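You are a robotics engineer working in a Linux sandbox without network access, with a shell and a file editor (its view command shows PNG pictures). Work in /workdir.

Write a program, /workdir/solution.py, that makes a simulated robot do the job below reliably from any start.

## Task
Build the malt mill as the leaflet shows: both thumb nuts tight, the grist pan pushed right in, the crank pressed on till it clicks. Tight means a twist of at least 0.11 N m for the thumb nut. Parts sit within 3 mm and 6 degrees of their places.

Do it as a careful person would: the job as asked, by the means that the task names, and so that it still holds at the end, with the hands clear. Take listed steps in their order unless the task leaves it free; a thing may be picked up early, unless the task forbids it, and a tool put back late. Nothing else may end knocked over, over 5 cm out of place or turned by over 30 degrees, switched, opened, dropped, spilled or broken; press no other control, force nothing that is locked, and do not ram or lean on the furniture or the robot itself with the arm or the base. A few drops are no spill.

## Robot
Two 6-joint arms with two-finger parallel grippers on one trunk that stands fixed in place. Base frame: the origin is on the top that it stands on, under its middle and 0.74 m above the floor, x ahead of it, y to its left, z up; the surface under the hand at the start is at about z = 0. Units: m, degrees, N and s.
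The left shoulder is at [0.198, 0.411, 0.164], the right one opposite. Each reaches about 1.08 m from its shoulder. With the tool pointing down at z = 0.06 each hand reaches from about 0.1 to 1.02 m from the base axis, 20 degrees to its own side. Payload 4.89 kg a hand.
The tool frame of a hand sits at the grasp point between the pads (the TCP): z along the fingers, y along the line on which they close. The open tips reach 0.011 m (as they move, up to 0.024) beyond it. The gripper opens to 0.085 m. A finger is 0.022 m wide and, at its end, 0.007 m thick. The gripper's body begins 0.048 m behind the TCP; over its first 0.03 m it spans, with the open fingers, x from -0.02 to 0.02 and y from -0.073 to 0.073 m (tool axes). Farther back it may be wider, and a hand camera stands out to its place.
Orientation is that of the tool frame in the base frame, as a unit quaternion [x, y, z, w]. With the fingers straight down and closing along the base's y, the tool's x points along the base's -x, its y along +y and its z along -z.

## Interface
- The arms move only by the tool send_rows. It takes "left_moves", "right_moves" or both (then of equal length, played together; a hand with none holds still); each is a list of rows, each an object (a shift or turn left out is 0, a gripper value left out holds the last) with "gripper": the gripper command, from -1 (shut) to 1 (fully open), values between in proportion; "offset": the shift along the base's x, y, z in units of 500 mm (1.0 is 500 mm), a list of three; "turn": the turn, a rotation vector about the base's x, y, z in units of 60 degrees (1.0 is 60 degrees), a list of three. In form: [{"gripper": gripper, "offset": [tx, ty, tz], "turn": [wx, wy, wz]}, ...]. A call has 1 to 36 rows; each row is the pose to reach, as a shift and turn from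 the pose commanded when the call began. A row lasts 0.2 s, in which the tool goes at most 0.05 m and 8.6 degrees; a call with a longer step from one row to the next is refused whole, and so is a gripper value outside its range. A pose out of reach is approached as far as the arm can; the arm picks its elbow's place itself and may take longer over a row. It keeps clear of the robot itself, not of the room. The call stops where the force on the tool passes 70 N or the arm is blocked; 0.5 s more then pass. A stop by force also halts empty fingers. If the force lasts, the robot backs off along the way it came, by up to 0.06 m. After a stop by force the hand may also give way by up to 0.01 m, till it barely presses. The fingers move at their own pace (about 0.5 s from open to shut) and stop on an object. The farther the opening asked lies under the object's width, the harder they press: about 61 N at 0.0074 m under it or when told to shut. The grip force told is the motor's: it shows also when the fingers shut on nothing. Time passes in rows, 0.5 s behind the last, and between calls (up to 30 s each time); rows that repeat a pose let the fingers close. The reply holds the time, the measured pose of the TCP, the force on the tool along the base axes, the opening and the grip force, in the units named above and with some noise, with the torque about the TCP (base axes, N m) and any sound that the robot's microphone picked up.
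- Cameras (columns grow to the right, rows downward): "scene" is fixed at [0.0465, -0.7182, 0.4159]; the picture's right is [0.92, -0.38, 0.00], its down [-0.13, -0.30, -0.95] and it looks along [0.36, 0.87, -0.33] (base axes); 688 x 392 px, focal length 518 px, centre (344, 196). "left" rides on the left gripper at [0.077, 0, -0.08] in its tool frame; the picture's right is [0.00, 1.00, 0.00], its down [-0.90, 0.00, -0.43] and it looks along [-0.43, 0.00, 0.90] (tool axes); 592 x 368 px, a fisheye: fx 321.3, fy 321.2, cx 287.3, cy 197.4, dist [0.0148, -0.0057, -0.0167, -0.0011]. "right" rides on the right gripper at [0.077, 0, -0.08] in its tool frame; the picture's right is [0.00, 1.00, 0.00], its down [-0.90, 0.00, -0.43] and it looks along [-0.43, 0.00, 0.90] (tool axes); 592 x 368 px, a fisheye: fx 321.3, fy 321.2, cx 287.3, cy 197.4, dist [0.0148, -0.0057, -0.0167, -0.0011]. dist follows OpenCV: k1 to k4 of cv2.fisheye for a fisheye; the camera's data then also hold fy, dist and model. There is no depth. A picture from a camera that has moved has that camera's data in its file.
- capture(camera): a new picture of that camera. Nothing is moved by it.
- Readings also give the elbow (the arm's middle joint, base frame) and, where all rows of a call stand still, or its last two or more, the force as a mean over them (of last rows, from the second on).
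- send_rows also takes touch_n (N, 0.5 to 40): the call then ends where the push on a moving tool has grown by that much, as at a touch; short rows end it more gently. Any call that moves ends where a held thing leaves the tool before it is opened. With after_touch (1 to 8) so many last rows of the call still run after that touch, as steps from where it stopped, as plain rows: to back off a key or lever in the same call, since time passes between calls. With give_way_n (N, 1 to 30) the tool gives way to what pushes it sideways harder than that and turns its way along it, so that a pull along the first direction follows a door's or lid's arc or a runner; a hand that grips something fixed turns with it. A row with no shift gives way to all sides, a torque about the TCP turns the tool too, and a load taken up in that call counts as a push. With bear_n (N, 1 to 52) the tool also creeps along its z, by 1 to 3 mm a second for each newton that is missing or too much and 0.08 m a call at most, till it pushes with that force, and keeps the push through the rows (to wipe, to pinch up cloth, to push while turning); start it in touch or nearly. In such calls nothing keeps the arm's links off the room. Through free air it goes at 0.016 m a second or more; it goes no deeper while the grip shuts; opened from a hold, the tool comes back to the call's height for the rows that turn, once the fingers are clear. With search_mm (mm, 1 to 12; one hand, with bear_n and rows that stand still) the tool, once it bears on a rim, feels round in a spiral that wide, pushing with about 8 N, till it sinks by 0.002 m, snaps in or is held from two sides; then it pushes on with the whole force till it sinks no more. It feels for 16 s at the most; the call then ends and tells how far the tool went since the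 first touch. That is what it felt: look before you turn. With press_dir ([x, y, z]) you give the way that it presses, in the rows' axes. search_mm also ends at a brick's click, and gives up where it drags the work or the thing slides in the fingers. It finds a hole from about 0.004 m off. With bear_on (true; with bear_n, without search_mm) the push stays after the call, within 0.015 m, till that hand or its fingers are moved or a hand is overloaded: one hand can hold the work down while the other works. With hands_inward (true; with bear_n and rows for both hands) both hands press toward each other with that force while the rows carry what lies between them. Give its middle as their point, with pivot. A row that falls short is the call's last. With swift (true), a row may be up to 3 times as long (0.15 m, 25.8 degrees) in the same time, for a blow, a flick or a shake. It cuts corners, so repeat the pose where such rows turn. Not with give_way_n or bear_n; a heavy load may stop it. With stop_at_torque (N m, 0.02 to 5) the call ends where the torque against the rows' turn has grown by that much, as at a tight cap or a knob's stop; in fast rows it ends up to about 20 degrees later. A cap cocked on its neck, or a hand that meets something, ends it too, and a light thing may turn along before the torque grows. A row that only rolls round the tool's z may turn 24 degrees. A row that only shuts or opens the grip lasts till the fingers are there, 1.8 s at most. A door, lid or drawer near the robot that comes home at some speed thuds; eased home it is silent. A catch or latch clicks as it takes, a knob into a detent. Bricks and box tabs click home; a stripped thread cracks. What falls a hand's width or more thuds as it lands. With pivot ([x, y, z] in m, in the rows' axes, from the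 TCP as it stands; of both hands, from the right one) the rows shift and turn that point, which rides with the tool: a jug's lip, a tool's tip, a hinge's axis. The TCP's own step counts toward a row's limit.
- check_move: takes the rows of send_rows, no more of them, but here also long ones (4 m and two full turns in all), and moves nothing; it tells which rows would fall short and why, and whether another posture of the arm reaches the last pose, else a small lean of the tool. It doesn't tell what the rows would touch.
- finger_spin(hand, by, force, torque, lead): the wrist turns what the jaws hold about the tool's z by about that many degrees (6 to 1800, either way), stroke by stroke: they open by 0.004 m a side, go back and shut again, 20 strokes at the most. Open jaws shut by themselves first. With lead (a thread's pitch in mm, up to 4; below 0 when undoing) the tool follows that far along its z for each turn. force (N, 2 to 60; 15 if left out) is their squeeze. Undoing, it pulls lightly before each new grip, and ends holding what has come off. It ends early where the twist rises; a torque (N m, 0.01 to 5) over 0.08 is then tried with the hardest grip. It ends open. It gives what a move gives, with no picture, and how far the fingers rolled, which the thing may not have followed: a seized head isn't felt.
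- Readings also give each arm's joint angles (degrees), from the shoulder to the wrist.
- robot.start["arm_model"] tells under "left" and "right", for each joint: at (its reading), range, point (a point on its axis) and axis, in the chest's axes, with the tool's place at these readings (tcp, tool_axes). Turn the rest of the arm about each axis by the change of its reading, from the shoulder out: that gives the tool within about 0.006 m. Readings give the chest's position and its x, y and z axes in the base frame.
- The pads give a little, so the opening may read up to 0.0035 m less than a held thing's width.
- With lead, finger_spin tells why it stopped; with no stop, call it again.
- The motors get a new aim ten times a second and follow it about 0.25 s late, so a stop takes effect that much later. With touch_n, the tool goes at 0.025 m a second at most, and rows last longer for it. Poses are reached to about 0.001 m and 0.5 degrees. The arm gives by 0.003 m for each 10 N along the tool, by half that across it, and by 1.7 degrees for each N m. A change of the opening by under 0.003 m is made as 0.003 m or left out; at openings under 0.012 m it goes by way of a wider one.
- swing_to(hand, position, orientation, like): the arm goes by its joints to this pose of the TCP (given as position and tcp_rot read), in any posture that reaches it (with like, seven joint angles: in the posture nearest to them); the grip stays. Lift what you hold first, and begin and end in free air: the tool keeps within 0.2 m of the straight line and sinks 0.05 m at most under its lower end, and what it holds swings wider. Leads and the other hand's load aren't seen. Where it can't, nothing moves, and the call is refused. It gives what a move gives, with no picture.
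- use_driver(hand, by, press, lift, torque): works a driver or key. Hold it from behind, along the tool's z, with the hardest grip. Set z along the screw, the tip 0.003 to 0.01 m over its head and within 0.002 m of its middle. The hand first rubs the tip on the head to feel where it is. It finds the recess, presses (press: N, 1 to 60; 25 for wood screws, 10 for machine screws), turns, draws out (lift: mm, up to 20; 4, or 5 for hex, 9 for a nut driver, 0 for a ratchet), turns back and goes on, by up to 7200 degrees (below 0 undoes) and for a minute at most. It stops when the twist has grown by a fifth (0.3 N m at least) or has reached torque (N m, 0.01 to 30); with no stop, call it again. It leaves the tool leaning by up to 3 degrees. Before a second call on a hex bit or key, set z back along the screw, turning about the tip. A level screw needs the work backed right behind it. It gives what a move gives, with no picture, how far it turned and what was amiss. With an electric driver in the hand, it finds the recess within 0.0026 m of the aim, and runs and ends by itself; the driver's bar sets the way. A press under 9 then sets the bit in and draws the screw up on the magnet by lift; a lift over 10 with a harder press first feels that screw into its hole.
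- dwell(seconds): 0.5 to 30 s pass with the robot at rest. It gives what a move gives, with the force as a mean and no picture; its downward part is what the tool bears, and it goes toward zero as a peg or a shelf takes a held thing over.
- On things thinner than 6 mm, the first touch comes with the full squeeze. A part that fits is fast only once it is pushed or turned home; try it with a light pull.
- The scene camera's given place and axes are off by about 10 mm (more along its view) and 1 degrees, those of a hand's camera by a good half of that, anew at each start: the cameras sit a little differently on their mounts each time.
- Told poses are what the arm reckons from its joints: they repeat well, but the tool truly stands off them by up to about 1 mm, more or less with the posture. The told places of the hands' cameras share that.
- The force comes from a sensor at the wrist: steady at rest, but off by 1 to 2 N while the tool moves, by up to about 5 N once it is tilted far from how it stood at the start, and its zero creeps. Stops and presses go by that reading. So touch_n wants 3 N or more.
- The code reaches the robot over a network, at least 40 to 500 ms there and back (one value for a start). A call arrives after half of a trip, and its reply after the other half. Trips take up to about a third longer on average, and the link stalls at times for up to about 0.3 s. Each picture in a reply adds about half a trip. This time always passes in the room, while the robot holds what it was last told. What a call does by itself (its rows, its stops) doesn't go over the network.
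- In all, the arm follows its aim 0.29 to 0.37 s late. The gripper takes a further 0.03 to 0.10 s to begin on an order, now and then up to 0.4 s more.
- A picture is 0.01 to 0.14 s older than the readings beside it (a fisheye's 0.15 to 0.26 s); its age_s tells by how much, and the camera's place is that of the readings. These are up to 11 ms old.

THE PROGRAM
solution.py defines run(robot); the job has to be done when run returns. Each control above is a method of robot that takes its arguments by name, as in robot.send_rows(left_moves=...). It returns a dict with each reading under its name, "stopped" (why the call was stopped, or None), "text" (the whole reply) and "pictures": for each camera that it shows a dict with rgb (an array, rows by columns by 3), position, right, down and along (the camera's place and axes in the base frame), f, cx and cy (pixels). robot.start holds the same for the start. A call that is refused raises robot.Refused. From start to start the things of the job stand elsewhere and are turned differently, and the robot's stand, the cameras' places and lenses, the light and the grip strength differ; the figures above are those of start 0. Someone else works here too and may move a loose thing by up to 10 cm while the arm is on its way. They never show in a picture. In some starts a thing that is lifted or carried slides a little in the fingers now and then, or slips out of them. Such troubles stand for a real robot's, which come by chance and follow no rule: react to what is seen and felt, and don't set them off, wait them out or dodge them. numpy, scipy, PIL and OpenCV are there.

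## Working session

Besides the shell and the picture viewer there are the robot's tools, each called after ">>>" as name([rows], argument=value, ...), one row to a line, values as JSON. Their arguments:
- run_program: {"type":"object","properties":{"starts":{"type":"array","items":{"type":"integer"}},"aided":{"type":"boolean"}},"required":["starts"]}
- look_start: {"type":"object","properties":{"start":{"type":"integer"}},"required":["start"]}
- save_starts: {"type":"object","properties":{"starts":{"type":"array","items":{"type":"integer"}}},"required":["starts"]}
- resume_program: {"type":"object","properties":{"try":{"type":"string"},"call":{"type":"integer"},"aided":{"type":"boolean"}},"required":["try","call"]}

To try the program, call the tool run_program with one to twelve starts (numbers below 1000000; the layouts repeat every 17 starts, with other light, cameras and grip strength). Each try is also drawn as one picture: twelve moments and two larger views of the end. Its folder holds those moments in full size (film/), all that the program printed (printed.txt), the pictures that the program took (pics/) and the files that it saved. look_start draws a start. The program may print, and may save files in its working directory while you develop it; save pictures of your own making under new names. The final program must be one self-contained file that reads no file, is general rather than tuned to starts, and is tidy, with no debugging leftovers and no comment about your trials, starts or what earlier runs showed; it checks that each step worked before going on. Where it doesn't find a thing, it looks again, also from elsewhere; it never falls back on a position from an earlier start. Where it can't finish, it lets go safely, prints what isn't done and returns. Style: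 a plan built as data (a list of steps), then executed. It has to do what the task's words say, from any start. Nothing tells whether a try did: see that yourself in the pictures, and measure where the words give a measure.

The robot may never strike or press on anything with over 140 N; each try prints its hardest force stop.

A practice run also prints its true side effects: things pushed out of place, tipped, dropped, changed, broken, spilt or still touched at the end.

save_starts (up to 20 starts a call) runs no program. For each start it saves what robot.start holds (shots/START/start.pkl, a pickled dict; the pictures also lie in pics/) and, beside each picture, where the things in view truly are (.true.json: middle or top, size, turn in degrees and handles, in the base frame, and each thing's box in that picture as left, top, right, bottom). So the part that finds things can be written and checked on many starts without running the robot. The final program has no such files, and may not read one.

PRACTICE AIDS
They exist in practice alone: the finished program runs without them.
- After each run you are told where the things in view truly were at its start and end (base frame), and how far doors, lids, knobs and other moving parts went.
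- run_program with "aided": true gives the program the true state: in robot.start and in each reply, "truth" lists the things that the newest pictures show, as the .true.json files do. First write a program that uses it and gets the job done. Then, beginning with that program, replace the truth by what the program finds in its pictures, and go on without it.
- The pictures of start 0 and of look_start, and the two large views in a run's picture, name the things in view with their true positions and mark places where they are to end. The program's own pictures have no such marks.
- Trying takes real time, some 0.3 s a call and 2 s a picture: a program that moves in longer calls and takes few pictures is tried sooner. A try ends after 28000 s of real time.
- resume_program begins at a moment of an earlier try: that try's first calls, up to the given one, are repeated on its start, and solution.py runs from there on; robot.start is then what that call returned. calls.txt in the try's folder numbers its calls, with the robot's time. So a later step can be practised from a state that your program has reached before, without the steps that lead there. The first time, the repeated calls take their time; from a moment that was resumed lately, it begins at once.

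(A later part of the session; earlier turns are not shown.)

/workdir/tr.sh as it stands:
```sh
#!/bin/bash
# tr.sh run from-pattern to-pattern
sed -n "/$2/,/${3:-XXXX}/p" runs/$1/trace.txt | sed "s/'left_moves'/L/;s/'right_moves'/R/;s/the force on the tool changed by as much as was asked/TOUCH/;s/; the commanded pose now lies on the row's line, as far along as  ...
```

```bash
cd /workdir && cat src/k_job.py
```

```text
# ---------------------------------------------------------------- the job

TRIES = 24
SEATED = 2.5 * MM
NUT_SNUG, NUT_TIGHT, NUT_PITCH = 0.06, 0.16, 1.0


class Job:
    def __init__(self, robot):
        self.bench = Bench()
        self.rig = Rig(robot, self.bench)
        self.lookout, self.planner = Lookout(self.rig), Planner(self.rig, self.bench)
        self.likeness = None  # the held part in the tool frame, as it best fitted the first view of it there
        self.slack = None  # of a nut that isn't tight yet: the hand, its pose there in the mill's frame, and the most turns to go

    def persist(self, name, attempt):
        """Repeats an attempt till it says that it is done; tells whether it came to that."""
        self.planner.failed, self.lookout.doubted, setback = [], set(), None
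        for _ in range(TRIES):
            try:
                note("==", name, checkpoint(self, name, setback))
                if setback:
                    self.recover(setback)
                    setback = None
                if attempt():
                    return True
            except Setback as trouble:
                print(f"{name}: {trouble}")
                note("SETBACK", trouble)
                setback = trouble
        return False

    def recover(self, setback):
        """Gets the hands clear and empty, and finds again what was lost."""
        for hand in HANDS:
            if self.rig.held[hand]:
                self.put_down_anywhere(hand)
            self.get_clear(hand)
        if isinstance(setback, Doubt) and setback.part is self.bench.frame:
            self.lookout.find_frame()
        elif isinstance(setback, Doubt):
            self.lookout.inspect(setback.part)
        elif isinstance(setback, Lost):
            self.lookout.look_for(setback.kind, setback.place)

    def get_clear(self, hand):
        """Draws a hand that stands close to something straight back or up, whichever leaves more room."""
        rig, here = self.rig, self.rig.tool(hand)
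        if rig.clearance(hand, rig.joints(hand))[0] < 0.01:
            ways = [straight(here, pose) for pose in (here @ RETREAT, shift(0, 0, LIFT) @ here)]
            rig.line(hand, max(ways, key=lambda way: rig.clearance(hand, rig.arms[hand].solve(way)).sum())[-1], touch_n=10)

    def stand_clear(self):
        self.recover(None)
        for hand in HANDS:
            self.rig.park(hand)
        return all(map(self.rig.parked, HANDS))

    def let_all_go(self):
        """Lowers what the hands still hold till it rests on something, and leaves it there."""
        for hand in filter(self.rig.held.get, HANDS):
            self.rig.feel(hand, self.lookout.on_table(self.rig.tool(hand)), 3)
            self.leave(hand)
        return True

    # -------- what an attempt does

    def survey(self):
        self.lookout.survey()
        return True

    def place_frame(self):
        frame, transfer = self.bench.frame, self.planner.frame_move()
        if transfer and transfer.part is not frame:
            self.lookout.inspect(transfer.part)
            transfer = self.planner.frame_move()
        if transfer:
            self.move(transfer)
        return transfer is None

    def advance(self, step):
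        """Makes the next transfer that a step needs; tells whether the step is done."""
        if step.name not in self.bench.mounted:
            self.move(self.next_transfer(step))
        if step.name not in self.bench.mounted:
            return False
        if self.slack:
            self.tighten(step)
        self.check(step)
        return True

    def next_transfer(self, step):
        bench, planner = self.bench, self.planner
        parts = [part for part in bench.loose if part.kind == step.kind]
        if not parts:
            raise Lost(f"no {step.kind} is in sight", step.kind, bench.frame.middle)
        if len(parts) > 1:
            parts.sort(key=lambda part: -1 if bench.on_frame(part) else getattr(planner.direct(step, part), "cost", np.inf))
        self.lookout.inspect(parts[0])
        transfer = planner.choose(step, parts[0])
        if transfer.part is not parts[0]:
            self.lookout.inspect(transfer.part)
            transfer = planner.choose(step, parts[0])
        return transfer

    def move(self, transfer):
        step, hand = transfer.step, transfer.hand
        note("transfer", transfer.part.kind, hand, step and step.name, transfer.cost, "tilt", tilt(transfer.source @ transfer.grasp.tool), tilt(transfer.target @ transfer.grasp.tool), "DRAG" * transfer.dragged)
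        try:
            if transfer.part is self.bench.frame:
                self.slide_frame(transfer)
            elif transfer.dragged:
                self.drag_out(transfer)
            elif step:
                self.take(transfer, step.lift * MM)
                self.mount(transfer)
            else:
                self.take(transfer, LIFT)
                self.put_down(hand, transfer.target)
        except Slip as slip:
            self.rig.held[hand] = None
            raise Lost(str(slip), transfer.part.kind, self.rig.tool(hand)[:3, 3])
        except Setback:
            self.planner.failed.append((hand, (transfer.target if self.rig.held[hand] else transfer.source) @ transfer.grasp.tool))
            raise

    # -------- taking and putting down

    def come_down(self, hand, pose, gap=None):
        """Brings the hand to a low pose, after a look from above whether all around is as it was."""
        rig = self.rig
        rig.make_way(hand, [pose])
        rise = rig.rise(pose, load=rig.held[hand])
        if rise < 0.01:
            return rig.reach(hand, pose, gap)
        above = [shift(aside + rise * Z) @ pose for aside in (0 * X, *0.03 * COMPASS)]
        room = np.minimum(0.015, rig.clearance(hand, rig.arms[hand].solve(above), gap, rig.held[hand]))
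        with suppress(NoWay):
            rig.reach(hand, above[room.argmax()], gap)
            self.lookout.review([rig.capture(hand)])
        return rig.reach(hand, pose, gap, touch_n=9)

    def grasp(self, transfer):
        """Closes the hand on a part after a last look at it, and gives the part as it sits in the tool's frame."""
        rig, hand, part, grasp = self.rig, transfer.hand, transfer.part, transfer.grasp
        others, seen = self.bench.things(part), part.at(transfer.source)
        goal = seen.pose @ grasp.tool
        rig.make_way(hand, [goal, goal @ BACK_OFF, transfer.target @ grasp.tool])
        self.come_down(hand, goal @ BACK_OFF, opening(grasp.width))
        view = rig.capture(hand)
        self.lookout.review([view])
        seen = fit(seen, [view], flat_play(seen, 3, 0 if part.kind == "thumb nut" and seen.pose[2, 2] > 0.9 else 3), others)
        note("seen", show(inv(transfer.source) @ seen.pose), support(seen, [view], others), fill(seen, [view]))
        if support(seen, [view], others) < 0.7 * least_support(part.kind):
            raise Setback(f"the {part.kind} doesn't lie as it did")
        goal = seen.pose @ grasp.tool
        rig.follow(hand, [*straight(rig.tool(hand), goal @ RETREAT), *straight(goal @ RETREAT, goal, 0.005)], touch_n=7)
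        rig.grip(hand, 0)
        if abs(rig.gap(hand) - grasp.width) > min(3.5 * MM, 0.7 * grasp.width):
            rig.grip(hand, opening(grasp.width))
            rig.line(hand, rig.tool(hand) @ BACK_OFF)
            raise Setback(f"the fingers didn't close on the {part.kind} as they should")
        view = rig.capture(hand)
        seen = refine(seen, [view], flat_play(seen, 1, 2), others)
        note("held", show(grasp.tool @ inv(view.tool) @ seen.pose), support(seen, [view], others), "gap", rig.gap(hand) * 1e3, grasp.width * 1e3)
        likeness = fit_in_fingers(seen, view) if support(seen, [view], others) > 0.5 * least_support(part.kind) else seen
        self.likeness = seen.at(inv(view.tool) @ likeness.pose)
        return seen.at(inv(view.tool) @ seen.pose)

    def take(self, transfer, lift):
        rig, hand = self.rig, transfer.hand
        rig.held[hand] = self.grasp(transfer)
        self.bench.loose.remove(transfer.part)
        try:
            if lift:
                rig.follow(hand, self.planner.way_up(hand, lift), touch_n=13)
        except Stuck:
            self.leave(hand, opening(transfer.grasp.width))
            raise

    def let_go(self, hand, gap=None):
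        rig = self.rig
        rig.held[hand] = None
        rig.grip(hand, gap or letting_go(rig.gap(hand)))
        rig.line(hand, rig.tool(hand) @ RETREAT, step=0.008)

    def leave(self, hand, gap=None):
        """Lets a part go where it is, to be taken again later."""
        held = self.rig.held[hand]
        self.bench.loose.append(held.at(self.rig.tool(hand) @ held.pose))
        self.let_go(hand, gap)

    def release(self, step, hand):
        """Enters the part in the hand as mounted."""
        self.bench.mounted[step.name], self.rig.held[hand] = at_seat(step, self.bench.frame.scale), None

    def put_down(self, hand, target):
        rig, held = self.rig, self.rig.held[hand]
        self.come_down(hand, shift(0, 0, LIFT) @ target @ inv(held.pose))
        self.watch_load(hand, rig.capture(hand))
        goal, idle = target @ inv(held.pose), rig.force(hand)
        rig.line(hand, shift(0, 0, 0.012) @ goal, touch_n=9)
        rig.feel(hand, shift(0, 0, -0.003) @ goal, 3)
        rig.ease(hand, idle)
        held.pose = inv(rig.tool(hand)) @ target
        self.leave(hand, opening(rig.gap(hand)))

    def put_down_anywhere(self, hand):
        rig, held = self.rig, self.rig.held[hand]
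        target = self.planner.resting_place(hand, held)
        try:
            self.put_down(hand, target)
        except Slip:
            rig.held[hand] = None
        except Setback:
            self.planner.failed.append((hand, target @ inv(held.pose)))
            raise

    def drag_out(self, transfer):
        """Pinches a part and draws it out of a tight spot; how it lies after that has to be seen."""
        rig, hand, part, grasp = self.rig, transfer.hand, transfer.part, transfer.grasp
        rig.make_way(hand, [transfer.source @ grasp.tool, transfer.target @ grasp.tool])
        self.come_down(hand, transfer.source @ grasp.tool @ BACK_OFF, grasp.width)
        rig.line(hand, transfer.source @ grasp.tool, step=0.005, touch_n=7)
        try:
            rig.grip(hand, 0)
            rig.line(hand, transfer.target @ grasp.tool, step=0.005, touch_n=13)
        finally:
            self.let_go(hand, opening(grasp.width))
        self.bench.loose.remove(part)
        self.lookout.look_for(part.kind, part.at(transfer.target).middle)

    def slide_frame(self, transfer):
        """Drags the frame over the table; the hand bears only a part of its weight."""
        rig, hand, frame = self.rig, transfer.hand, self.bench.frame
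        held = self.grasp(transfer)
        try:
            rig.send(hand, [shift(0, 0, SKIM) @ rig.tool(hand)])
            goal = transfer.target @ inv(held.pose)
            goal[2, 3] = rig.tool(hand)[2, 3]
            rig.line(hand, goal, step=0.005, touch_n=40)
        finally:
            frame.pose = self.lookout.on_table(rig.tool(hand) @ held.pose @ inv(transfer.source) @ frame.pose)
            rig.grip(hand, opening(transfer.grasp.width))
            rig.line(hand, rig.tool(hand) @ BACK_OFF)
            self.lookout.find_frame()

    def watch_load(self, hand, view):
        """Follows a part that has slid in the fingers."""
        held, before = self.rig.held[hand], self.likeness.at(view.tool @ self.likeness.pose)
        still, slid = refine(before, [view], play(view.tool, (0.2, 0.2, 0.2), (0.3, 0.3, 0.3))), fit_in_fingers(before, view)
        change = inv(view.tool) @ slid.pose @ inv(self.likeness.pose)
        note("load", show(change), support(still, [view]), support(slid, [view]), "SLID" * int(support(slid, [view]) > 1.55 * support(still, [view])))
        if support(slid, [view]) > 1.55 * support(still, [view]):
            held.pose, self.likeness.pose = change @ held.pose, change @ self.likeness.pose

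    # -------- mounting

    def mount(self, transfer):
        """Brings the held part to its entry, and lets the step's action put it home."""
        rig, bench, step, hand = self.rig, self.bench, transfer.step, transfer.hand
        turned = at_seat(step, bench.frame.scale).pose
        turned[:3, :3] = bench.frame.pose[:3, :3].T @ transfer.target[:3, :3]

        def home():
            """The tool's pose with the part in its seat, after a new look at the part and the frame."""
            view = rig.capture(hand)
            self.watch_load(hand, view)
            self.lookout.track_frame([view], rig.loads())
            return bench.frame.pose @ turned @ inv(rig.held[hand].pose)

        entry = shift(self.planner.entry(step))
        if step.lift:
            self.come_down(hand, shift(0, 0, step.lift * MM) @ entry @ bench.frame.pose @ turned @ inv(rig.held[hand].pose))
            rig.line(hand, shift(0, 0, 0.006) @ entry @ home(), step=0.008, touch_n=9)
        getattr(self, step.action)(step, hand, home)

    def short_of(self, hand, goal, direction):
        note("off", (self.bench.frame.pose[:3, :3].T @ (self.rig.tool(hand) - goal)[:3, 3] * 1e3).round(2))
        return (goal - self.rig.tool(hand))[:3, 3] @ direction

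    def lead_in(self, step, hand, home, enough, push=10):
        """Feels the part in from its entry till it is short of its seat by no more than enough; gives the goal
        and the idle force. Where it stands on a rim, the hand searches for the hole, or backs off and looks again."""
        rig = self.rig
        for _ in range(3):
            goal, entry = home(), self.planner.entry(step)
            rig.line(hand, shift(entry) @ goal, touch_n=9)
            idle, inward = rig.force(hand), -unit(entry)
            rig.feel(hand, shift(0.004 * inward) @ goal, 5)
            if self.short_of(hand, goal, inward) > enough:
                rig.press(hand, inward, push, search_mm=3)
            if self.short_of(hand, goal, inward) <= enough:
                return goal, idle
            rig.ease(hand, idle)
            rig.line(hand, shift(entry - 0.006 * inward) @ goal, step=0.005)
        raise Setback("it doesn't go in")

    def insert(self, step, hand, home):
        _, idle = self.lead_in(step, hand, home, SEATED + step.drop * MM)
        self.rig.ease(hand, idle)
        self.release(step, hand)
        self.let_go(hand)

    def screw(self, step, hand, home):
        """Gives the nut a quarter turn under a light push, till it withstands a light pull; then lets it go."""
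        rig = self.rig
        for attempt in range(4):
            goal, idle = self.lead_in(step, hand, home, 9 * MM, 6)
            if attempt:
                rig.press(hand, -Z, 6, search_mm=2)
                rig.ease(hand, idle)
            quarter = [rig.tool(hand) @ turn(Z, angle) for angle in (0, 0, *range(0, 91, 15))]
            rig.send(hand, quarter, bear_n=5, press_dir=list(-Z))
            started = rig.tool(hand)
            rig.send(hand, [shift(0, 0, 0.004) @ started])
            if rig.tool(hand)[2, 3] < started[2, 3] + 0.8 * MM:
                turns = int(self.short_of(hand, goal, -Z) / MM / NUT_PITCH) + 4
                self.slack = hand, inv(self.bench.frame.pose) @ started @ turn(Z, -90), turns
                self.release(step, hand)
                rig.grip(hand, rig.gap(hand) + 0.009)
                return
            rig.line(hand, shift(0, 0, 0.01) @ started)
            rig.line(hand, shift(0, 0, 0.01) @ started @ turn(Z, -90))
        raise Setback("the nut doesn't take the thread")

    def tighten(self, step):
        """Spins the slack nut down till it is snug, and twists it tight."""
        rig, bench, (hand, around, turns) = self.rig, self.bench, self.slack
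        if apart(rig.tool(hand), bench.frame.pose @ around)[0] > 0.01:
            self.come_down(hand, bench.frame.pose @ around @ BACK_OFF, 0.036)
            self.lookout.track_frame([rig.capture(hand)])
            around = around @ shift(0, 0, 0.002)
        rig.line(hand, bench.frame.pose @ around, step=0.005)
        rig.line(hand, bench.frame.pose @ around)
        spin = partial(rig.call, "finger_spin", hand=hand, by=360, force=15, torque=NUT_SNUG, lead=NUT_PITCH)
        tight = any(spin()["stopped"] and self.twist(hand) for _ in range(turns))
        self.slack = None
        if not tight:
            raise Lost("the nut doesn't come tight", step.kind, bench.placed(bench.mounted.pop(step.name)).middle)
        rig.line(hand, rig.tool(hand) @ RETREAT, step=0.008)

    def twist(self, hand):
        """Turns a nut on in small steps, by 45 degrees at the most; tells whether the twist has come to a tight one."""
        rig, twists = self.rig, [0.0, 0.0]
        idle = np.mean([rig.call("dwell", seconds=0.5)[f"{hand}_ft_torque"][2] for _ in range(4)])
        rig.grip(hand, 0)
        while len(twists) < 17 and np.mean(twists[-3:]) < NUT_TIGHT:
            twists.append(rig.send(hand, [rig.tool(hand) @ turn(Z, 3)] * 2)[f"{hand}_ft_torque"][2] - idle)
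        note("twists", idle, twists[2:], rig.heard)
        rig.grip(hand, rig.gap(hand) + 0.009)
        return np.mean(twists[-3:]) >= NUT_TIGHT

    def press(self, step, hand, home):
        """Presses the crank on till it clicks, while the other hand backs the frame."""
        rig, helper = self.rig, other(hand)
        inward, goal = -unit(self.planner.entry(step)), home()
        cost, backstop = self.planner.backstop(hand, goal)
        if not np.isfinite(cost):
            raise Setback("the other hand can't back the frame")
        rig.reach(helper, backstop, 0.0)
        try:
            rig.feel(helper, shift(-0.026 * inward) @ backstop, 4)
            rig.heard = ""
            goal, idle = self.lead_in(step, hand, home, 8 * MM, 8)
            for force in (8, 14, 20, 27, 35, 43, 52):
                if "snap" not in rig.heard and "click" not in rig.heard:
                    rig.press(hand, inward, force)
            note("pressed", force, self.short_of(hand, goal, inward) * 1e3, rig.heard)
            rig.ease(hand, idle)
            if "snap" not in rig.heard and "click" not in rig.heard:
                rig.line(hand, shift(self.planner.entry(step) - 0.006 * inward) @ goal, step=0.005)
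                raise Setback("the crank didn't click")
        finally:
            rig.line(helper, backstop)
        self.release(step, hand)
        self.let_go(hand, 0.02)
        rig.call("dwell", seconds=4)

    def slide(self, step, hand, home):
        """Slides the pan in just above the frame's base, as far as it goes, and sets it down."""
        rig, goal, entry = self.rig, home(), self.planner.entry(step)
        inward, raised = self.bench.frame.pose[:3, 1], shift(0, 0, entry[2])
        rig.line(hand, shift(entry) @ goal)
        idle = rig.force(hand)
        for force in (4, 8):
            rig.feel(hand, shift(0.007 * step.final * inward) @ raised @ goal, force)
            short = self.short_of(hand, goal, inward)
            if short < SEATED:
                break
        if short > 2 * SEATED and step.lift:
            rig.line(hand, shift(entry) @ goal, step=0.008)
            raise Setback("the pan doesn't go in")
        rig.ease(hand, idle)
        rig.feel(hand, shift(0, 0, -2 * entry[2]) @ rig.tool(hand), 3)
        rig.ease(hand, idle)
        if short > 2 * SEATED:
            self.leave(hand)
            raise Setback("the pan doesn't go right in")
        self.release(step, hand)
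        self.let_go(hand)

    def check(self, step):
        """Looks whether the part sits in its place, from more sides if that is in doubt. One that doesn't is left
        to be taken again, unless it was felt to come fast."""
        bench, lookout, seated = self.bench, self.lookout, self.bench.mounted[step.name]
        views = [self.rig.capture(min(HANDS, key=lambda hand: apart(self.rig.tool(hand), bench.placed(seated).pose)[0]))]
        for more in ((), (0.2, 0.2)):
            views += lookout.look_round(bench.placed(seated).middle, more, 35, subjects=[bench.frame])
            lookout.track_frame(views)
            seen, share = lookout.seated(bench.placed(seated), views)
            astray = np.linalg.norm(seen.middle - bench.placed(seated).middle) > SEATED
            if share > least_support(step.kind) and not astray:
                break
        note("checked", "ASTRAY" * int(astray), "WEAK" * int(share < least_support(step.kind)))
        missing = share < 0.6 * least_support(step.kind)
        if step.fast or step.final and not (astray or missing):
            return
        del bench.mounted[step.name]
        if missing:
            raise Lost(f"the {step.kind} isn't in its place", step.kind, seen.middle)
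        bench.loose.append(seen)
        if step.final:
            raise Setback(f"the {step.kind} sits off its place")


def run(robot):
    job = Job(robot)
    tasks = [("finding the parts", job.survey), ("making room round the frame", job.place_frame)]
    tasks += [(step.name, partial(job.advance, step)) for step in PLAN]
    undone = list(itertools.dropwhile(lambda task: job.persist(*task), tasks))
    if not job.persist("standing clear", job.stand_clear):
        job.persist("letting go", job.let_all_go)
        undone.append(("standing clear", None))
    print("Not done: " + ", ".join(name for name, _ in undone) if undone else "The malt mill is built.")
```

```bash
cd /workdir && ./tr.sh 028_start5 247 285 190 | cut -c1-190
```

```text
247 t676.5 dwell {seconds: 0.5} [-202.6,726.9,366.7] F[0.9,-0.2,0.5] gap35.2 g0.0 [163.7,303.1,132.1] F[-0.2,-0.7,0.3] gap69.9 g0.1
   # == front left bearing cp0 call 247 real 1
   # SETBACK no grasp fits the bearing
   # == front left bearing cp1 call 247 real 1
248 t678.9  {R: 3} [162.6,302.7,133.0] F[-0.1,-0.7,-0.9] gap69.9 g0.1
249 capture right [0]
250 t682.3  {R: 10} [123.7,280.8,132.4] F[0.8,0.6,0.0] gap69.9 g0.1
251 capture right [1]
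   # inspected bearing [96.16,342.35,-1.06,-11.37,90.0,0.0] moved [0.0,0.147] [0.469,0.466,0.144,0.151,0.128,0.161,0.163,0.16,0.169,0.213,0.135,0.205,0.195,0.454,0.454,0.252,0.21,0.168,0.21,
   # transfer bearing right None 7.309 tilt 30.0 30.0 DRAG
252 t693.5  {R: 28} [133.2,309.2,132.8] F[0.0,-0.5,0.3] gap43.1 g0.1
253 capture right [2]
254 t697.9  {R: 5,touch_n: 9} [133.5,309.6,63.2] F[0.3,-1.0,0.8] gap43.1 g0.0
255 t700.9  {R: 11,touch_n: 7} [119.7,331.0,19.4] F[0.7,0.3,0.2] gap43.1 g0.2
256 t702.8  {R: 1} [120.1,331.2,20.5] F[1.2,-0.8,3.5] gap32.5 g81.9
257 t706.3  {R: 13,touch_n: 13} [150.6,279.4,20.8] F[-1.0,1.2,3.1] gap32.5 g81.1
258 t707.6  {R: 1} [150.6,278.9,20.4] F[0.6,0.2,1.3] gap59.7 g0.1
259 t709.6  {R: 6} [159.0,263.8,50.6] F[0.3,-0.7,-0.4] gap59.7 g0.1
260 t717.5  {R: 32} [478.1,-583.4,346.8] F[0.9,0.9,0.1] gap59.7 g0.0
261 t719.4  {R: 5} [388.3,-653.8,366.7] F[0.1,0.4,0.1] gap59.7 g0.0
262 t725.9  {L: 27} [297.5,270.2,589.1] F[0.7,0.0,0.4] gap35.2 g0.1
263 t728.0  {L: 5} [199.8,206.9,612.6] F[0.7,-0.2,1.0] gap35.2 g0.0
264 t733.7  {R: 24} [447.8,92.7,257.7] F[0.6,-0.4,0.5] gap59.7 g0.0
265 t736.8  {R: 11} [164.5,280.9,193.7] F[0.5,0.6,0.5] gap59.7 g0.1
266 capture right [3]
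267 t743.8  {R: 26} [540.0,-482.6,347.6] F[0.6,0.2,0.6] gap59.7 g0.1
268 t746.5  {R: 9} [387.8,-654.6,367.2] F[0.6,0.3,0.4] gap59.7 g0.0
269 t753.0  {L: 27} [-101.6,782.6,392.9] F[1.3,-0.2,0.3] gap35.2 g0.1
270 t754.8  {L: 5} [-202.6,727.0,366.6] F[1.1,0.0,0.5] gap35.2 g0.1
271 t762.6  {R: 34} [130.1,272.0,193.2] F[1.1,0.1,0.8] gap59.7 g0.2
272 capture right [4]
273 t767.4  {R: 16} [120.4,305.7,194.2] F[0.2,-0.2,0.8] gap59.7 g0.0
274 capture right [5]
   # stock [[hopper,[422.0,329.0,42.0]],[pan,[257.0,539.0,12.0]],[crank,[247.0,-270.0,2.0]],[drive roller,[351.0,-89.0,12.0]],[idle roller,[399.0,-40.0,12.0]],[keeper bar,[485.0,189.0,1.0]],
275 t780.5  {R: 22} [280.9,-322.9,130.3] F[-1.5,0.1,-0.6] gap59.7 g0.1
276 capture right [6]
277 t788.2  {R: 31} [527.4,417.1,132.3] F[1.2,0.0,1.1] gap59.7 g0.0
278 capture right [7]
   # stock [[hopper,[422.0,329.0,42.0]],[pan,[257.0,539.0,12.0]],[crank,[247.0,-270.0,2.0]],[drive roller,[351.0,-89.0,12.0]],[idle roller,[399.0,-40.0,12.0]],[keeper bar,[485.0,189.0,1.0]],
279 t804.2  {R: 16} [164.7,251.9,130.6] F[-0.2,0.4,0.3] gap59.7 g0.1
280 capture right [8]
281 t808.7  {R: 14} [206.1,-135.2,131.5] F[-0.2,0.0,1.1] gap59.7 g0.0
282 capture right [9]
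   # stock [[hopper,[422.0,329.0,42.0]],[pan,[257.0,539.0,12.0]],[crank,[247.0,-270.0,2.0]],[drive roller,[351.0,-89.0,12.0]],[idle roller,[399.0,-40.0,12.0]],[keeper bar,[485.0,189.0,1.0]],
283 t811.9  {R: 3} [210.2,-145.4,130.9] F[-0.2,-0.1,1.2] gap59.7 g0.1
284 capture right [10]
   # == front left bearing cp2 call 284 real 94
285 t817.2  {R: 15} [329.8,263.9,131.4] F[0.4,-0.7,0.8] gap59.7 g0.1
```

```bash
cd /workdir && cat src/g_rig.py
```

```text
# ---------------------------------------------------------------- moving the robot

TRAVEL_CLEARANCE = 0.02
PARKINGS = np.array([*((bearing, -15, 100, 85, 90, 0) for bearing in (-55, -100, -150)),
                     *((bearing, -20, 62, 42, 90, 0) for bearing in (-15, 25))], float)
HEADROOM = 0.115  # over the tallest loose part, wherever that may have been moved
TRAVEL_HEIGHTS = (HEADROOM, 0.155, 0.2, 0.25, 0.32, 0.4)
MAST = Body(mast_shape(), np.eye(4), kind="mast")


@dataclass
class Bench:
    """What is known to stand around the robot. Things not yet found may reach up to the unseen height;
    mounted parts are posed in the mill's frame; the area holds the grid's cells that belong to the table;
    the wall behind the table is given by its normal and its distance."""
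    table: float = -0.005
    unseen: float = 0.3
    wall: tuple = (X, 0.7)
    area: np.ndarray = None
    frame: Body = None
    mounted: dict = field(default_factory=dict)
    loose: list = field(default_factory=list)
    fixtures: list = field(default_factory=lambda: [MAST])

    def off_wall(self, points):
        return self.wall[1] - points @ self.wall[0]

    def on_frame(self, part):
        return part.world(part.shape.corners)[:, 2].min() > self.table + 0.012

    def placed(self, part):
        return part.at(self.frame.pose @ part.pose)

    def assembly(self):
        return [self.frame, *map(self.placed, self.mounted.values())] if self.frame else []

    def things(self, *without):
        return [body for body in self.assembly() + self.loose + self.fixtures if body not in without]


def other(hand):
    return HANDS[1 - HANDS.index(hand)]


def edge_spheres(load):
    """Spheres of no size along the edges of a load, if there is one."""
    return np.insert(load.edge_points, 3, 0, 1) if load else np.zeros((0, 4))


def loaded_hand(gap, load):
    return np.r_[hand_spheres(gap), edge_spheres(load)]


def postures_along(stops, degrees):
    return np.vstack([np.linspace(a, b, int(abs(b - a).max() / degrees) + 2) for a, b in zip(stops, stops[1:])])


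def detour(stops, through):
    """The shortest way from the first posture to the second by legs between the stops that are free; or None."""
    weighted = stops * [1, 1, 0.7, 0.3, 0.3, 0.15]
    lengths, free = cdist(weighted, weighted) ** 1.2, set()
    lengths[lengths > np.sort(lengths)[:, :16].max(1, keepdims=True)] = 0
    for _ in range(500):
        before = dijkstra(lengths, directed=False, indices=1, return_predecessors=True)[1]
        path = [0]
        while before[path[-1]] >= 0:
            path.append(before[path[-1]])
        if len(path) == 1:
            break
        for a, b in zip(path, path[1:]):
            if (a, b) not in free and through(stops[[a, b]]) is None:
                lengths[a, b] = lengths[b, a] = 0
                break
            free.add((a, b))
        else:
            return through(stops[path])
    return None


def gripper_row(gap):
    return {} if gap is None else {"gripper": float(np.clip(2 * gap / OPEN - 1, -1, 1))}


class Rig:
    """The robot, and ways between its postures that touch nothing on the bench."""

    def __init__(self, robot, bench):
        self.robot, self.bench, self.state = robot, bench, dict(robot.start)
        self.arms = {hand: Arm(hand, robot.start) for hand in HANDS}
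        self.mounts = {hand: Mount(CAMERA.copy()) for hand in HANDS}
        self.camera_offsets = {hand: [] for hand in HANDS}
        self.held = {hand: None for hand in HANDS}
        self.heard = ""
        plate = Shape([box((-101, 101), (-96, 96), (-20, 0))], step=50)
        self.plates = [Body(plate, shift(arm.base * [1, 1, 0])) for arm in self.arms.values()]
        foot = Shape([lathe(2, [(-15, 76), (230, 76)], sides=12)], step=50)
        self.feet = [Body(foot, plate.pose) for plate in self.plates]
        self.scene_camera = np.r_[robot.start["pictures"]["scene"]["position"], 0.05]
        self.random = np.random.default_rng(0)

    # -------- readings

    def tool(self, hand):
        pose = shift(self.state[f"{hand}_position"])
        pose[:3, :3] = Rotation.from_quat(self.state[f"{hand}_tcp_rot"]).as_matrix()
        return pose

    def joints(self, hand):
        return np.delete(self.state[f"{hand}_joint angles"], 2)

    def gap(self, hand):
        return float(np.clip(self.state[f"{hand}_finger_gap"], 0, OPEN))

    def force(self, hand):
        return np.array(self.state[f"{hand}_contact_force"])

    # -------- room

    def robot_spheres(self, hand, joints=None):
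        centres, radii, tool = self.arms[hand].spheres(self.joints(hand) if joints is None else joints)
        gripper = hand_spheres(self.gap(hand))
        spheres = np.r_[np.c_[centres[0], radii], np.c_[apply(tool[0], gripper[:, :3]), gripper[:, 3]]]
        load = self.held[hand] if joints is None else None
        return spheres if load is None else np.r_[spheres, [[*apply(tool[0], load.middle), load.radius]]]

    def rise(self, poses, gap=0.0, load=None, height=HEADROOM):
        """How far tool poses have to go up for the gripper and a load to be that high over the table."""
        spheres = loaded_hand(gap, load)
        lowest = (poses[..., 2, :3] @ spheres[:, :3].T - spheres[:, 3]).min(-1) + poses[..., 2, 3]
        return np.maximum(0, self.bench.table + height - lowest)

    def arm_spheres(self, hand, joints, carried):
        """Centres (postures x spheres x 3) and radii of the links' spheres and of those carried in the tool frame."""
        links, radii, tools = self.arms[hand].spheres(joints)
        centres = np.einsum("nij,kj->nki", tools[:, :3, :3], carried[:, :3]) + tools[:, None, :3, 3]
        return np.concatenate([links, centres], 1), np.r_[radii, carried[:, 3]]

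    def off_itself(self, hand, joints, load=None, beside=(None,)):
        """About how much farther from itself the robot is than it has to keep.
        The other arm may stand in the best of the postures beside."""
        carried = np.r_[BULK, edge_spheres(load)[::3]]
        centres, radii = self.arm_spheres(hand, joints, carried)
        gaps = [np.full(len(centres), -1.0)]
        for posture in beside:
            tight = gaps[0] < 0.07
            far = self.robot_spheres(other(hand), posture)
            far = np.r_[far[(far[:, 3] > 0.015) | (np.arange(len(far)) % 4 == 0)], [self.scene_camera]]
            nearest = (cdist(centres[tight].reshape(-1, 3), far[:, :3]) - far[:, 3]).min(1, initial=1)
            gaps[0][tight] = np.maximum(gaps[0][tight], (nearest.reshape(-1, len(radii)) - radii).min(1, initial=1))
        for own, limb in ((slice(UPPER), slice(WRIST, None)), (slice(UPPER, WRIST - 2), slice(-len(carried), None))):
            distances = np.linalg.norm(centres[:, limb, None] - centres[:, None, own], axis=3)
            gaps.append((distances - radii[own] - radii[limb, None]).min((1, 2)))
        return np.min(gaps, 0) - 0.009

    def clearance(self, hand, joints, gap=None, load=None, things=None, beside=(None,), fine=1, least=-1.0):
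        """The distance (0.05 at most) of the arm, and of a load given in the tool frame, from all else.

        The fingers' and the load's distance counts fine times over. Postures of NaN, and those that come to
        the least or less, are given as -1."""
        joints = np.atleast_2d(joints)
        result = np.full(len(joints), -1.0)
        rows = np.flatnonzero(~np.isnan(joints).any(1))
        if not len(rows):
            return result
        centres, radii = self.arm_spheres(hand, joints[rows], loaded_hand(self.gap(hand) if gap is None else gap, load))
        index = np.arange(len(radii))
        times = np.where(radii < 0.009, fine, 1)
        bonus = np.select([index < FOOT, index < SHOULDER, radii > 0.045], [1, 0.012, -0.003])  # the first only turn on the spot

        def from_room():
            floor = self.bench.table + self.bench.unseen * (index >= ELBOW)
            return ((np.minimum(centres[..., 2] - floor, self.bench.off_wall(centres)) - radii + bonus) * times).min(1)

        def from_body(body):
            return ((body.clearance(centres, np.broadcast_to(radii, centres.shape[:2])) + bonus) * times).min(1)

        def from_itself():
            return self.off_itself(hand, joints[rows], load, beside)

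        bodies = (self.bench.things() if things is None else things) + self.plates
        free = np.full(len(rows), 0.05)
        for test in [from_room, *(partial(from_body, body) for body in bodies), from_itself]:
            free = np.minimum(free, test())
            keep = free > least
            rows, centres, free = rows[keep], centres[keep], free[keep]
            if not len(rows):
                break
        result[rows] = free
        return result

    def route(self, hand, start, goal, gap, load):
        """Postures that lead from start to goal clear of everything, no higher than need be; or None."""
        arm = self.arms[hand]
        ends = arm.tool([start, goal])
        slack = self.clearance(hand, [start, goal], gap, load) - 0.002
        if slack[1] < -0.005:
            return None

        def through(stops, room=TRAVEL_CLEARANCE):
            way = postures_along(stops, 1.5)
            tools = arm.tool(way)
            need = np.minimum(room, np.min(
                [slack[k] + 0.15 * np.linalg.norm(tools[:, :3, 3] - ends[k, :3, 3], axis=1) for k in (0, 1)], 0))
            return way if all((self.clearance(hand, way[part], gap, load, least=need.min()) >= need[part]).all()
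                              for part in (slice(0, None, 8), slice(None))) else None

        def raised(joints, pose, height):
            rise = self.rise(pose, gap, load, height)
            return arm.solve(shift(0, 0, rise) @ pose)[0] if rise > 5 * MM else joints

        def over_the_top():
            for height in TRAVEL_HEIGHTS:
                up, down = raised(start, ends[0], height), raised(goal, ends[1], height)
                yield [start, up, down, goal]
                if load and height <= 0.2 and not np.isnan([up, down]).any():
                    vias = [shift(aside) @ pose for pose in arm.tool(np.linspace(up, down, 4)[1:3])
                            for aside in np.r_[0.08 * COMPASS[::2], 0.16 * COMPASS]]
                    yield from ([start, up, via, down, goal] for via in arm.solve(vias))

        def ways():
            if np.linalg.norm(ends[0, :2, 3] - ends[1, :2, 3]) < 0.035 and apart(*ends)[1] < 15:
                yield through([start, goal], 0.004)
            options = [stops for stops in over_the_top() if not np.isnan(stops).any()]
            if load:
                options = [options[k] for k in np.argsort(self.hazards(hand, options, load))]
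            yield from map(through, options)
            for room in (TRAVEL_CLEARANCE, 0.01):
                stops = self.random_postures(hand, start, goal, gap, load)
                stops = np.vstack([start, goal, stops[self.clearance(hand, stops, gap, load, least=room / 2) > 0]])
                yield detour(stops, partial(through, room=room))

        return next((way for way in ways() if way is not None), None)

    def hazards(self, hand, options, load):
        """How ill a fall of the load would end, summed along each way: worse from high up and near larger things."""
        outlines = [footprint(body) for body in self.bench.things() + self.feet if body.radius > 0.06]
        spots = GRID[::2, ::2] / MM
        inside = np.zeros(spots.shape[:2], np.uint8)
        for outline in outlines:
            cv2.fillConvexPoly(inside, np.int32((outline - spots[0, 0]) * MM / (2 * CELL) + 0.5)[..., ::-1], 1)
        harm = 1 + 6 * np.exp(-cv2.distanceTransform(1 - inside, cv2.DIST_L2, 3) * 2 * CELL / 0.03)
        sums = []
        for stops in options:
            places = self.arms[hand].tool(postures_along(stops, 2)) @ np.r_[load.middle, 1]
            cells = np.clip(np.int32((places[:, :2] - GRID[0, 0]) / (2 * CELL) + 0.5), 0, np.array(harm.shape) - 1)
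            sums.append((harm[tuple(cells.T)] * places[:, 2] ** 2)[1:] @ np.linalg.norm(np.diff(places, axis=0), axis=1))
        return sums

    def random_postures(self, hand, start, goal, gap, load):
        """Postures with the tool somewhere over either end of a way, and others high up between them."""
        arm, uniform = self.arms[hand], self.random.uniform
        over = np.repeat(arm.tool([start, goal]), 30, 0)
        over[:, :3, 3] += uniform((-0.07, -0.07, 0.02), (0.07, 0.07, 0.25), (len(over), 3))
        least, most = np.minimum(start, goal) - 25, np.maximum(start, goal) + 25
        high = uniform((least[0], -35, 25, -30, 90, least[5]), (most[0], 55, 140, 30, 90, most[5]), (400, 6))
        high[:, 3] += high[:, 1] + high[:, 2]
        *_, centre, tools = arm.chain(high)
        sound = (abs(arm.solve(tools) - high).max(1) < 1) & (np.linalg.norm((centre - arm.base)[:, :2], axis=1) > 0.2)
        return np.vstack([arm.solve(over), high[sound & (self.rise(tools, gap, load) == 0)]])

    # -------- controls

    def call(self, control, **arguments):
        try:
            reply = getattr(self.robot, control)(**arguments)
        except self.robot.Refused as refusal:
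            raise Setback(f"{control} was refused: {refusal}")
        self.state.update(reply)
        self.heard += str(reply.get("heard") or "")
        if "left the tool" in str(reply.get("stopped")):
            raise Slip("a part slipped out of the fingers")
        return reply

    def send(self, hand, poses, gap=None, **options):
        twists = [between(self.tool(hand), pose) for pose in poses]
        rows = [{"offset": (twist[:3] / 0.5).tolist(), "turn": (np.degrees(twist[3:]) / 60).tolist(), **gripper_row(gap)}
                for twist in twists]
        return self.call("send_rows", **{f"{hand}_moves": rows}, **options)

    def grip(self, hand, gap):
        self.call("send_rows", **{f"{hand}_moves": [gripper_row(gap)]})

    def follow(self, hand, poses, gap=None, **options):
        """Moves through free air; where anything stops the hand, it goes a few steps back, and that is a setback.

        The arm ignores steps of under a millimetre and lags behind long ones, so the last row is made short."""
        poses = list(poses)
        before = poses[-2] if len(poses) > 1 else self.tool(hand)
        last = apart(before, poses[-1])[0]
        if last > 5 * MM:
            poses.insert(-1, nudge(poses[-1], between(poses[-1], before) * 2.8 * MM / last))
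        while poses:
            here = self.tool(hand)
            count = 1
            while count < min(len(poses), 36) and apart(here, poses[count])[1] < 160:
                count += 1
            batch, poses = poses[:count], poses[count:]
            reply = self.send(hand, batch, gap, **options)
            distance, angle = apart(self.tool(hand), batch[-1])
            lag = 1 if "out of reach" in reply["text"] else 5
            if reply["stopped"] or distance > 2.5 * MM * lag or angle > 1.2 * lag:
                passed = np.linalg.norm((np.array(batch) - self.tool(hand)) * [0.2, 0.2, 0.2, 1], axis=(1, 2)).argmin()
                back = [here, *batch][passed::-1]
                self.send(hand, [*straight(self.tool(hand), back[0], 0.02, 5), *back[1:5]])
                raise Stuck(f"the {hand} arm " + ("met something" if reply["stopped"] else "fell short"))

    def line(self, hand, pose, gap=None, step=0.012, **options):
        self.follow(hand, straight(self.tool(hand), pose, step, 5), gap, **options)

    def feel(self, hand, pose, force):
        """Goes slowly toward a pose, till the push has grown by the force; tells whether it met something."""
        distance = apart(self.tool(hand), pose)[0]
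        return bool(self.send(hand, straight(self.tool(hand), pose, max(2.5 * MM, distance / 35)), touch_n=force)["stopped"])

    def press(self, hand, direction, force, **options):
        return self.send(hand, [self.tool(hand)] * 4, bear_n=force, press_dir=list(direction), **options)

    def ease(self, hand, idle):
        """Gives way till the force on the tool is about the idle one again."""
        for _ in range(6):
            push = self.force(hand) - idle
            if np.linalg.norm(push) < 4:
                return
            self.send(hand, [shift(unit(push) * max(1.2 * MM, 0.17 * MM * np.linalg.norm(push))) @ self.tool(hand)])

    def travel(self, hand, goal, gap=None, **options):
        """Goes to a posture, round whatever stands in the way."""
        start, load = self.joints(hand), self.held[hand]
        way = self.route(hand, start, goal, self.gap(hand) if gap is None else gap, load)
        if way is None:
            raise NoWay(f"no free way for the {hand} arm")
        tools = self.arms[hand].tool(way)
        stride = 0.04 if load is None else 0.022
        pace = [max(distance / stride, angle / 7.5) for distance, angle in map(apart, tools, tools[1:])]
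        pace = np.r_[0, np.cumsum(np.maximum(pace, abs(np.diff(way, axis=0)).max(1) / 12) + 1e-9)]
        marks = np.linspace(0, pace[-1], int(pace[-1]) + 2)
        marks = np.sort(np.r_[marks[1:], 0.35 * marks[1], pace[-1] - 0.35 * marks[1]])
        self.follow(hand, self.arms[hand].tool(np.array([np.interp(marks, pace, q) for q in way.T]).T), gap, **options)

    def parked(self, hand):
        return abs(PARKINGS - self.joints(hand)).max(1).min() < 3

    def park(self, hand):
        for parking in PARKINGS:
            with suppress(NoWay):
                if not self.parked(hand):
                    self.travel(hand, parking)

    def make_way(self, hand, poses):
        """Parks the other arm where it leaves this hand room for all the tool poses."""
        joints = self.arms[hand].solve(poses)
        room = np.array([self.clearance(hand, joints, things=[], beside=[parking]).min() for parking in PARKINGS])
        there = abs(PARKINGS - self.joints(other(hand))).max(1) < 3
        best = np.argmax(room + 0.004 * there - 0.001 * np.arange(len(room)))
        if not there[best]:
            try:
                self.travel(other(hand), PARKINGS[best])
            except NoWay:
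                self.park(hand)
                self.travel(other(hand), PARKINGS[best])

    def reach(self, hand, pose, gap=None, **options):
        goal = self.arms[hand].solve(pose)[0]
        if np.isnan(goal).any():
            raise NoWay(f"the {hand} arm doesn't reach there")
        self.travel(hand, goal, gap, **options)

    def capture(self, hand):
        picture = self.call("capture", camera=hand)["pictures"][hand]
        mount = self.mounts[hand]
        view = View(picture, mount)
        tool = view.told @ inv(CAMERA)
        self.camera_offsets[hand].append((view.told[:3, 3] - self.tool(hand)[:3, 3]) @ tool[:3, :3])
        mount.told[:3, 3] = np.median(self.camera_offsets[hand], 0)
        own = self.robot_spheres(hand, self.joints(hand))
        view.cover(np.r_[own[own[:, 3] > 0.005], self.robot_spheres(other(hand))])
        view.blockers = [(Body(finger_pads(self.gap(hand)), view.tool), 0.3 * MM)]
        return view

    def loads(self):
        return [load.at(self.tool(hand) @ load.pose) for hand, load in self.held.items() if load]
```

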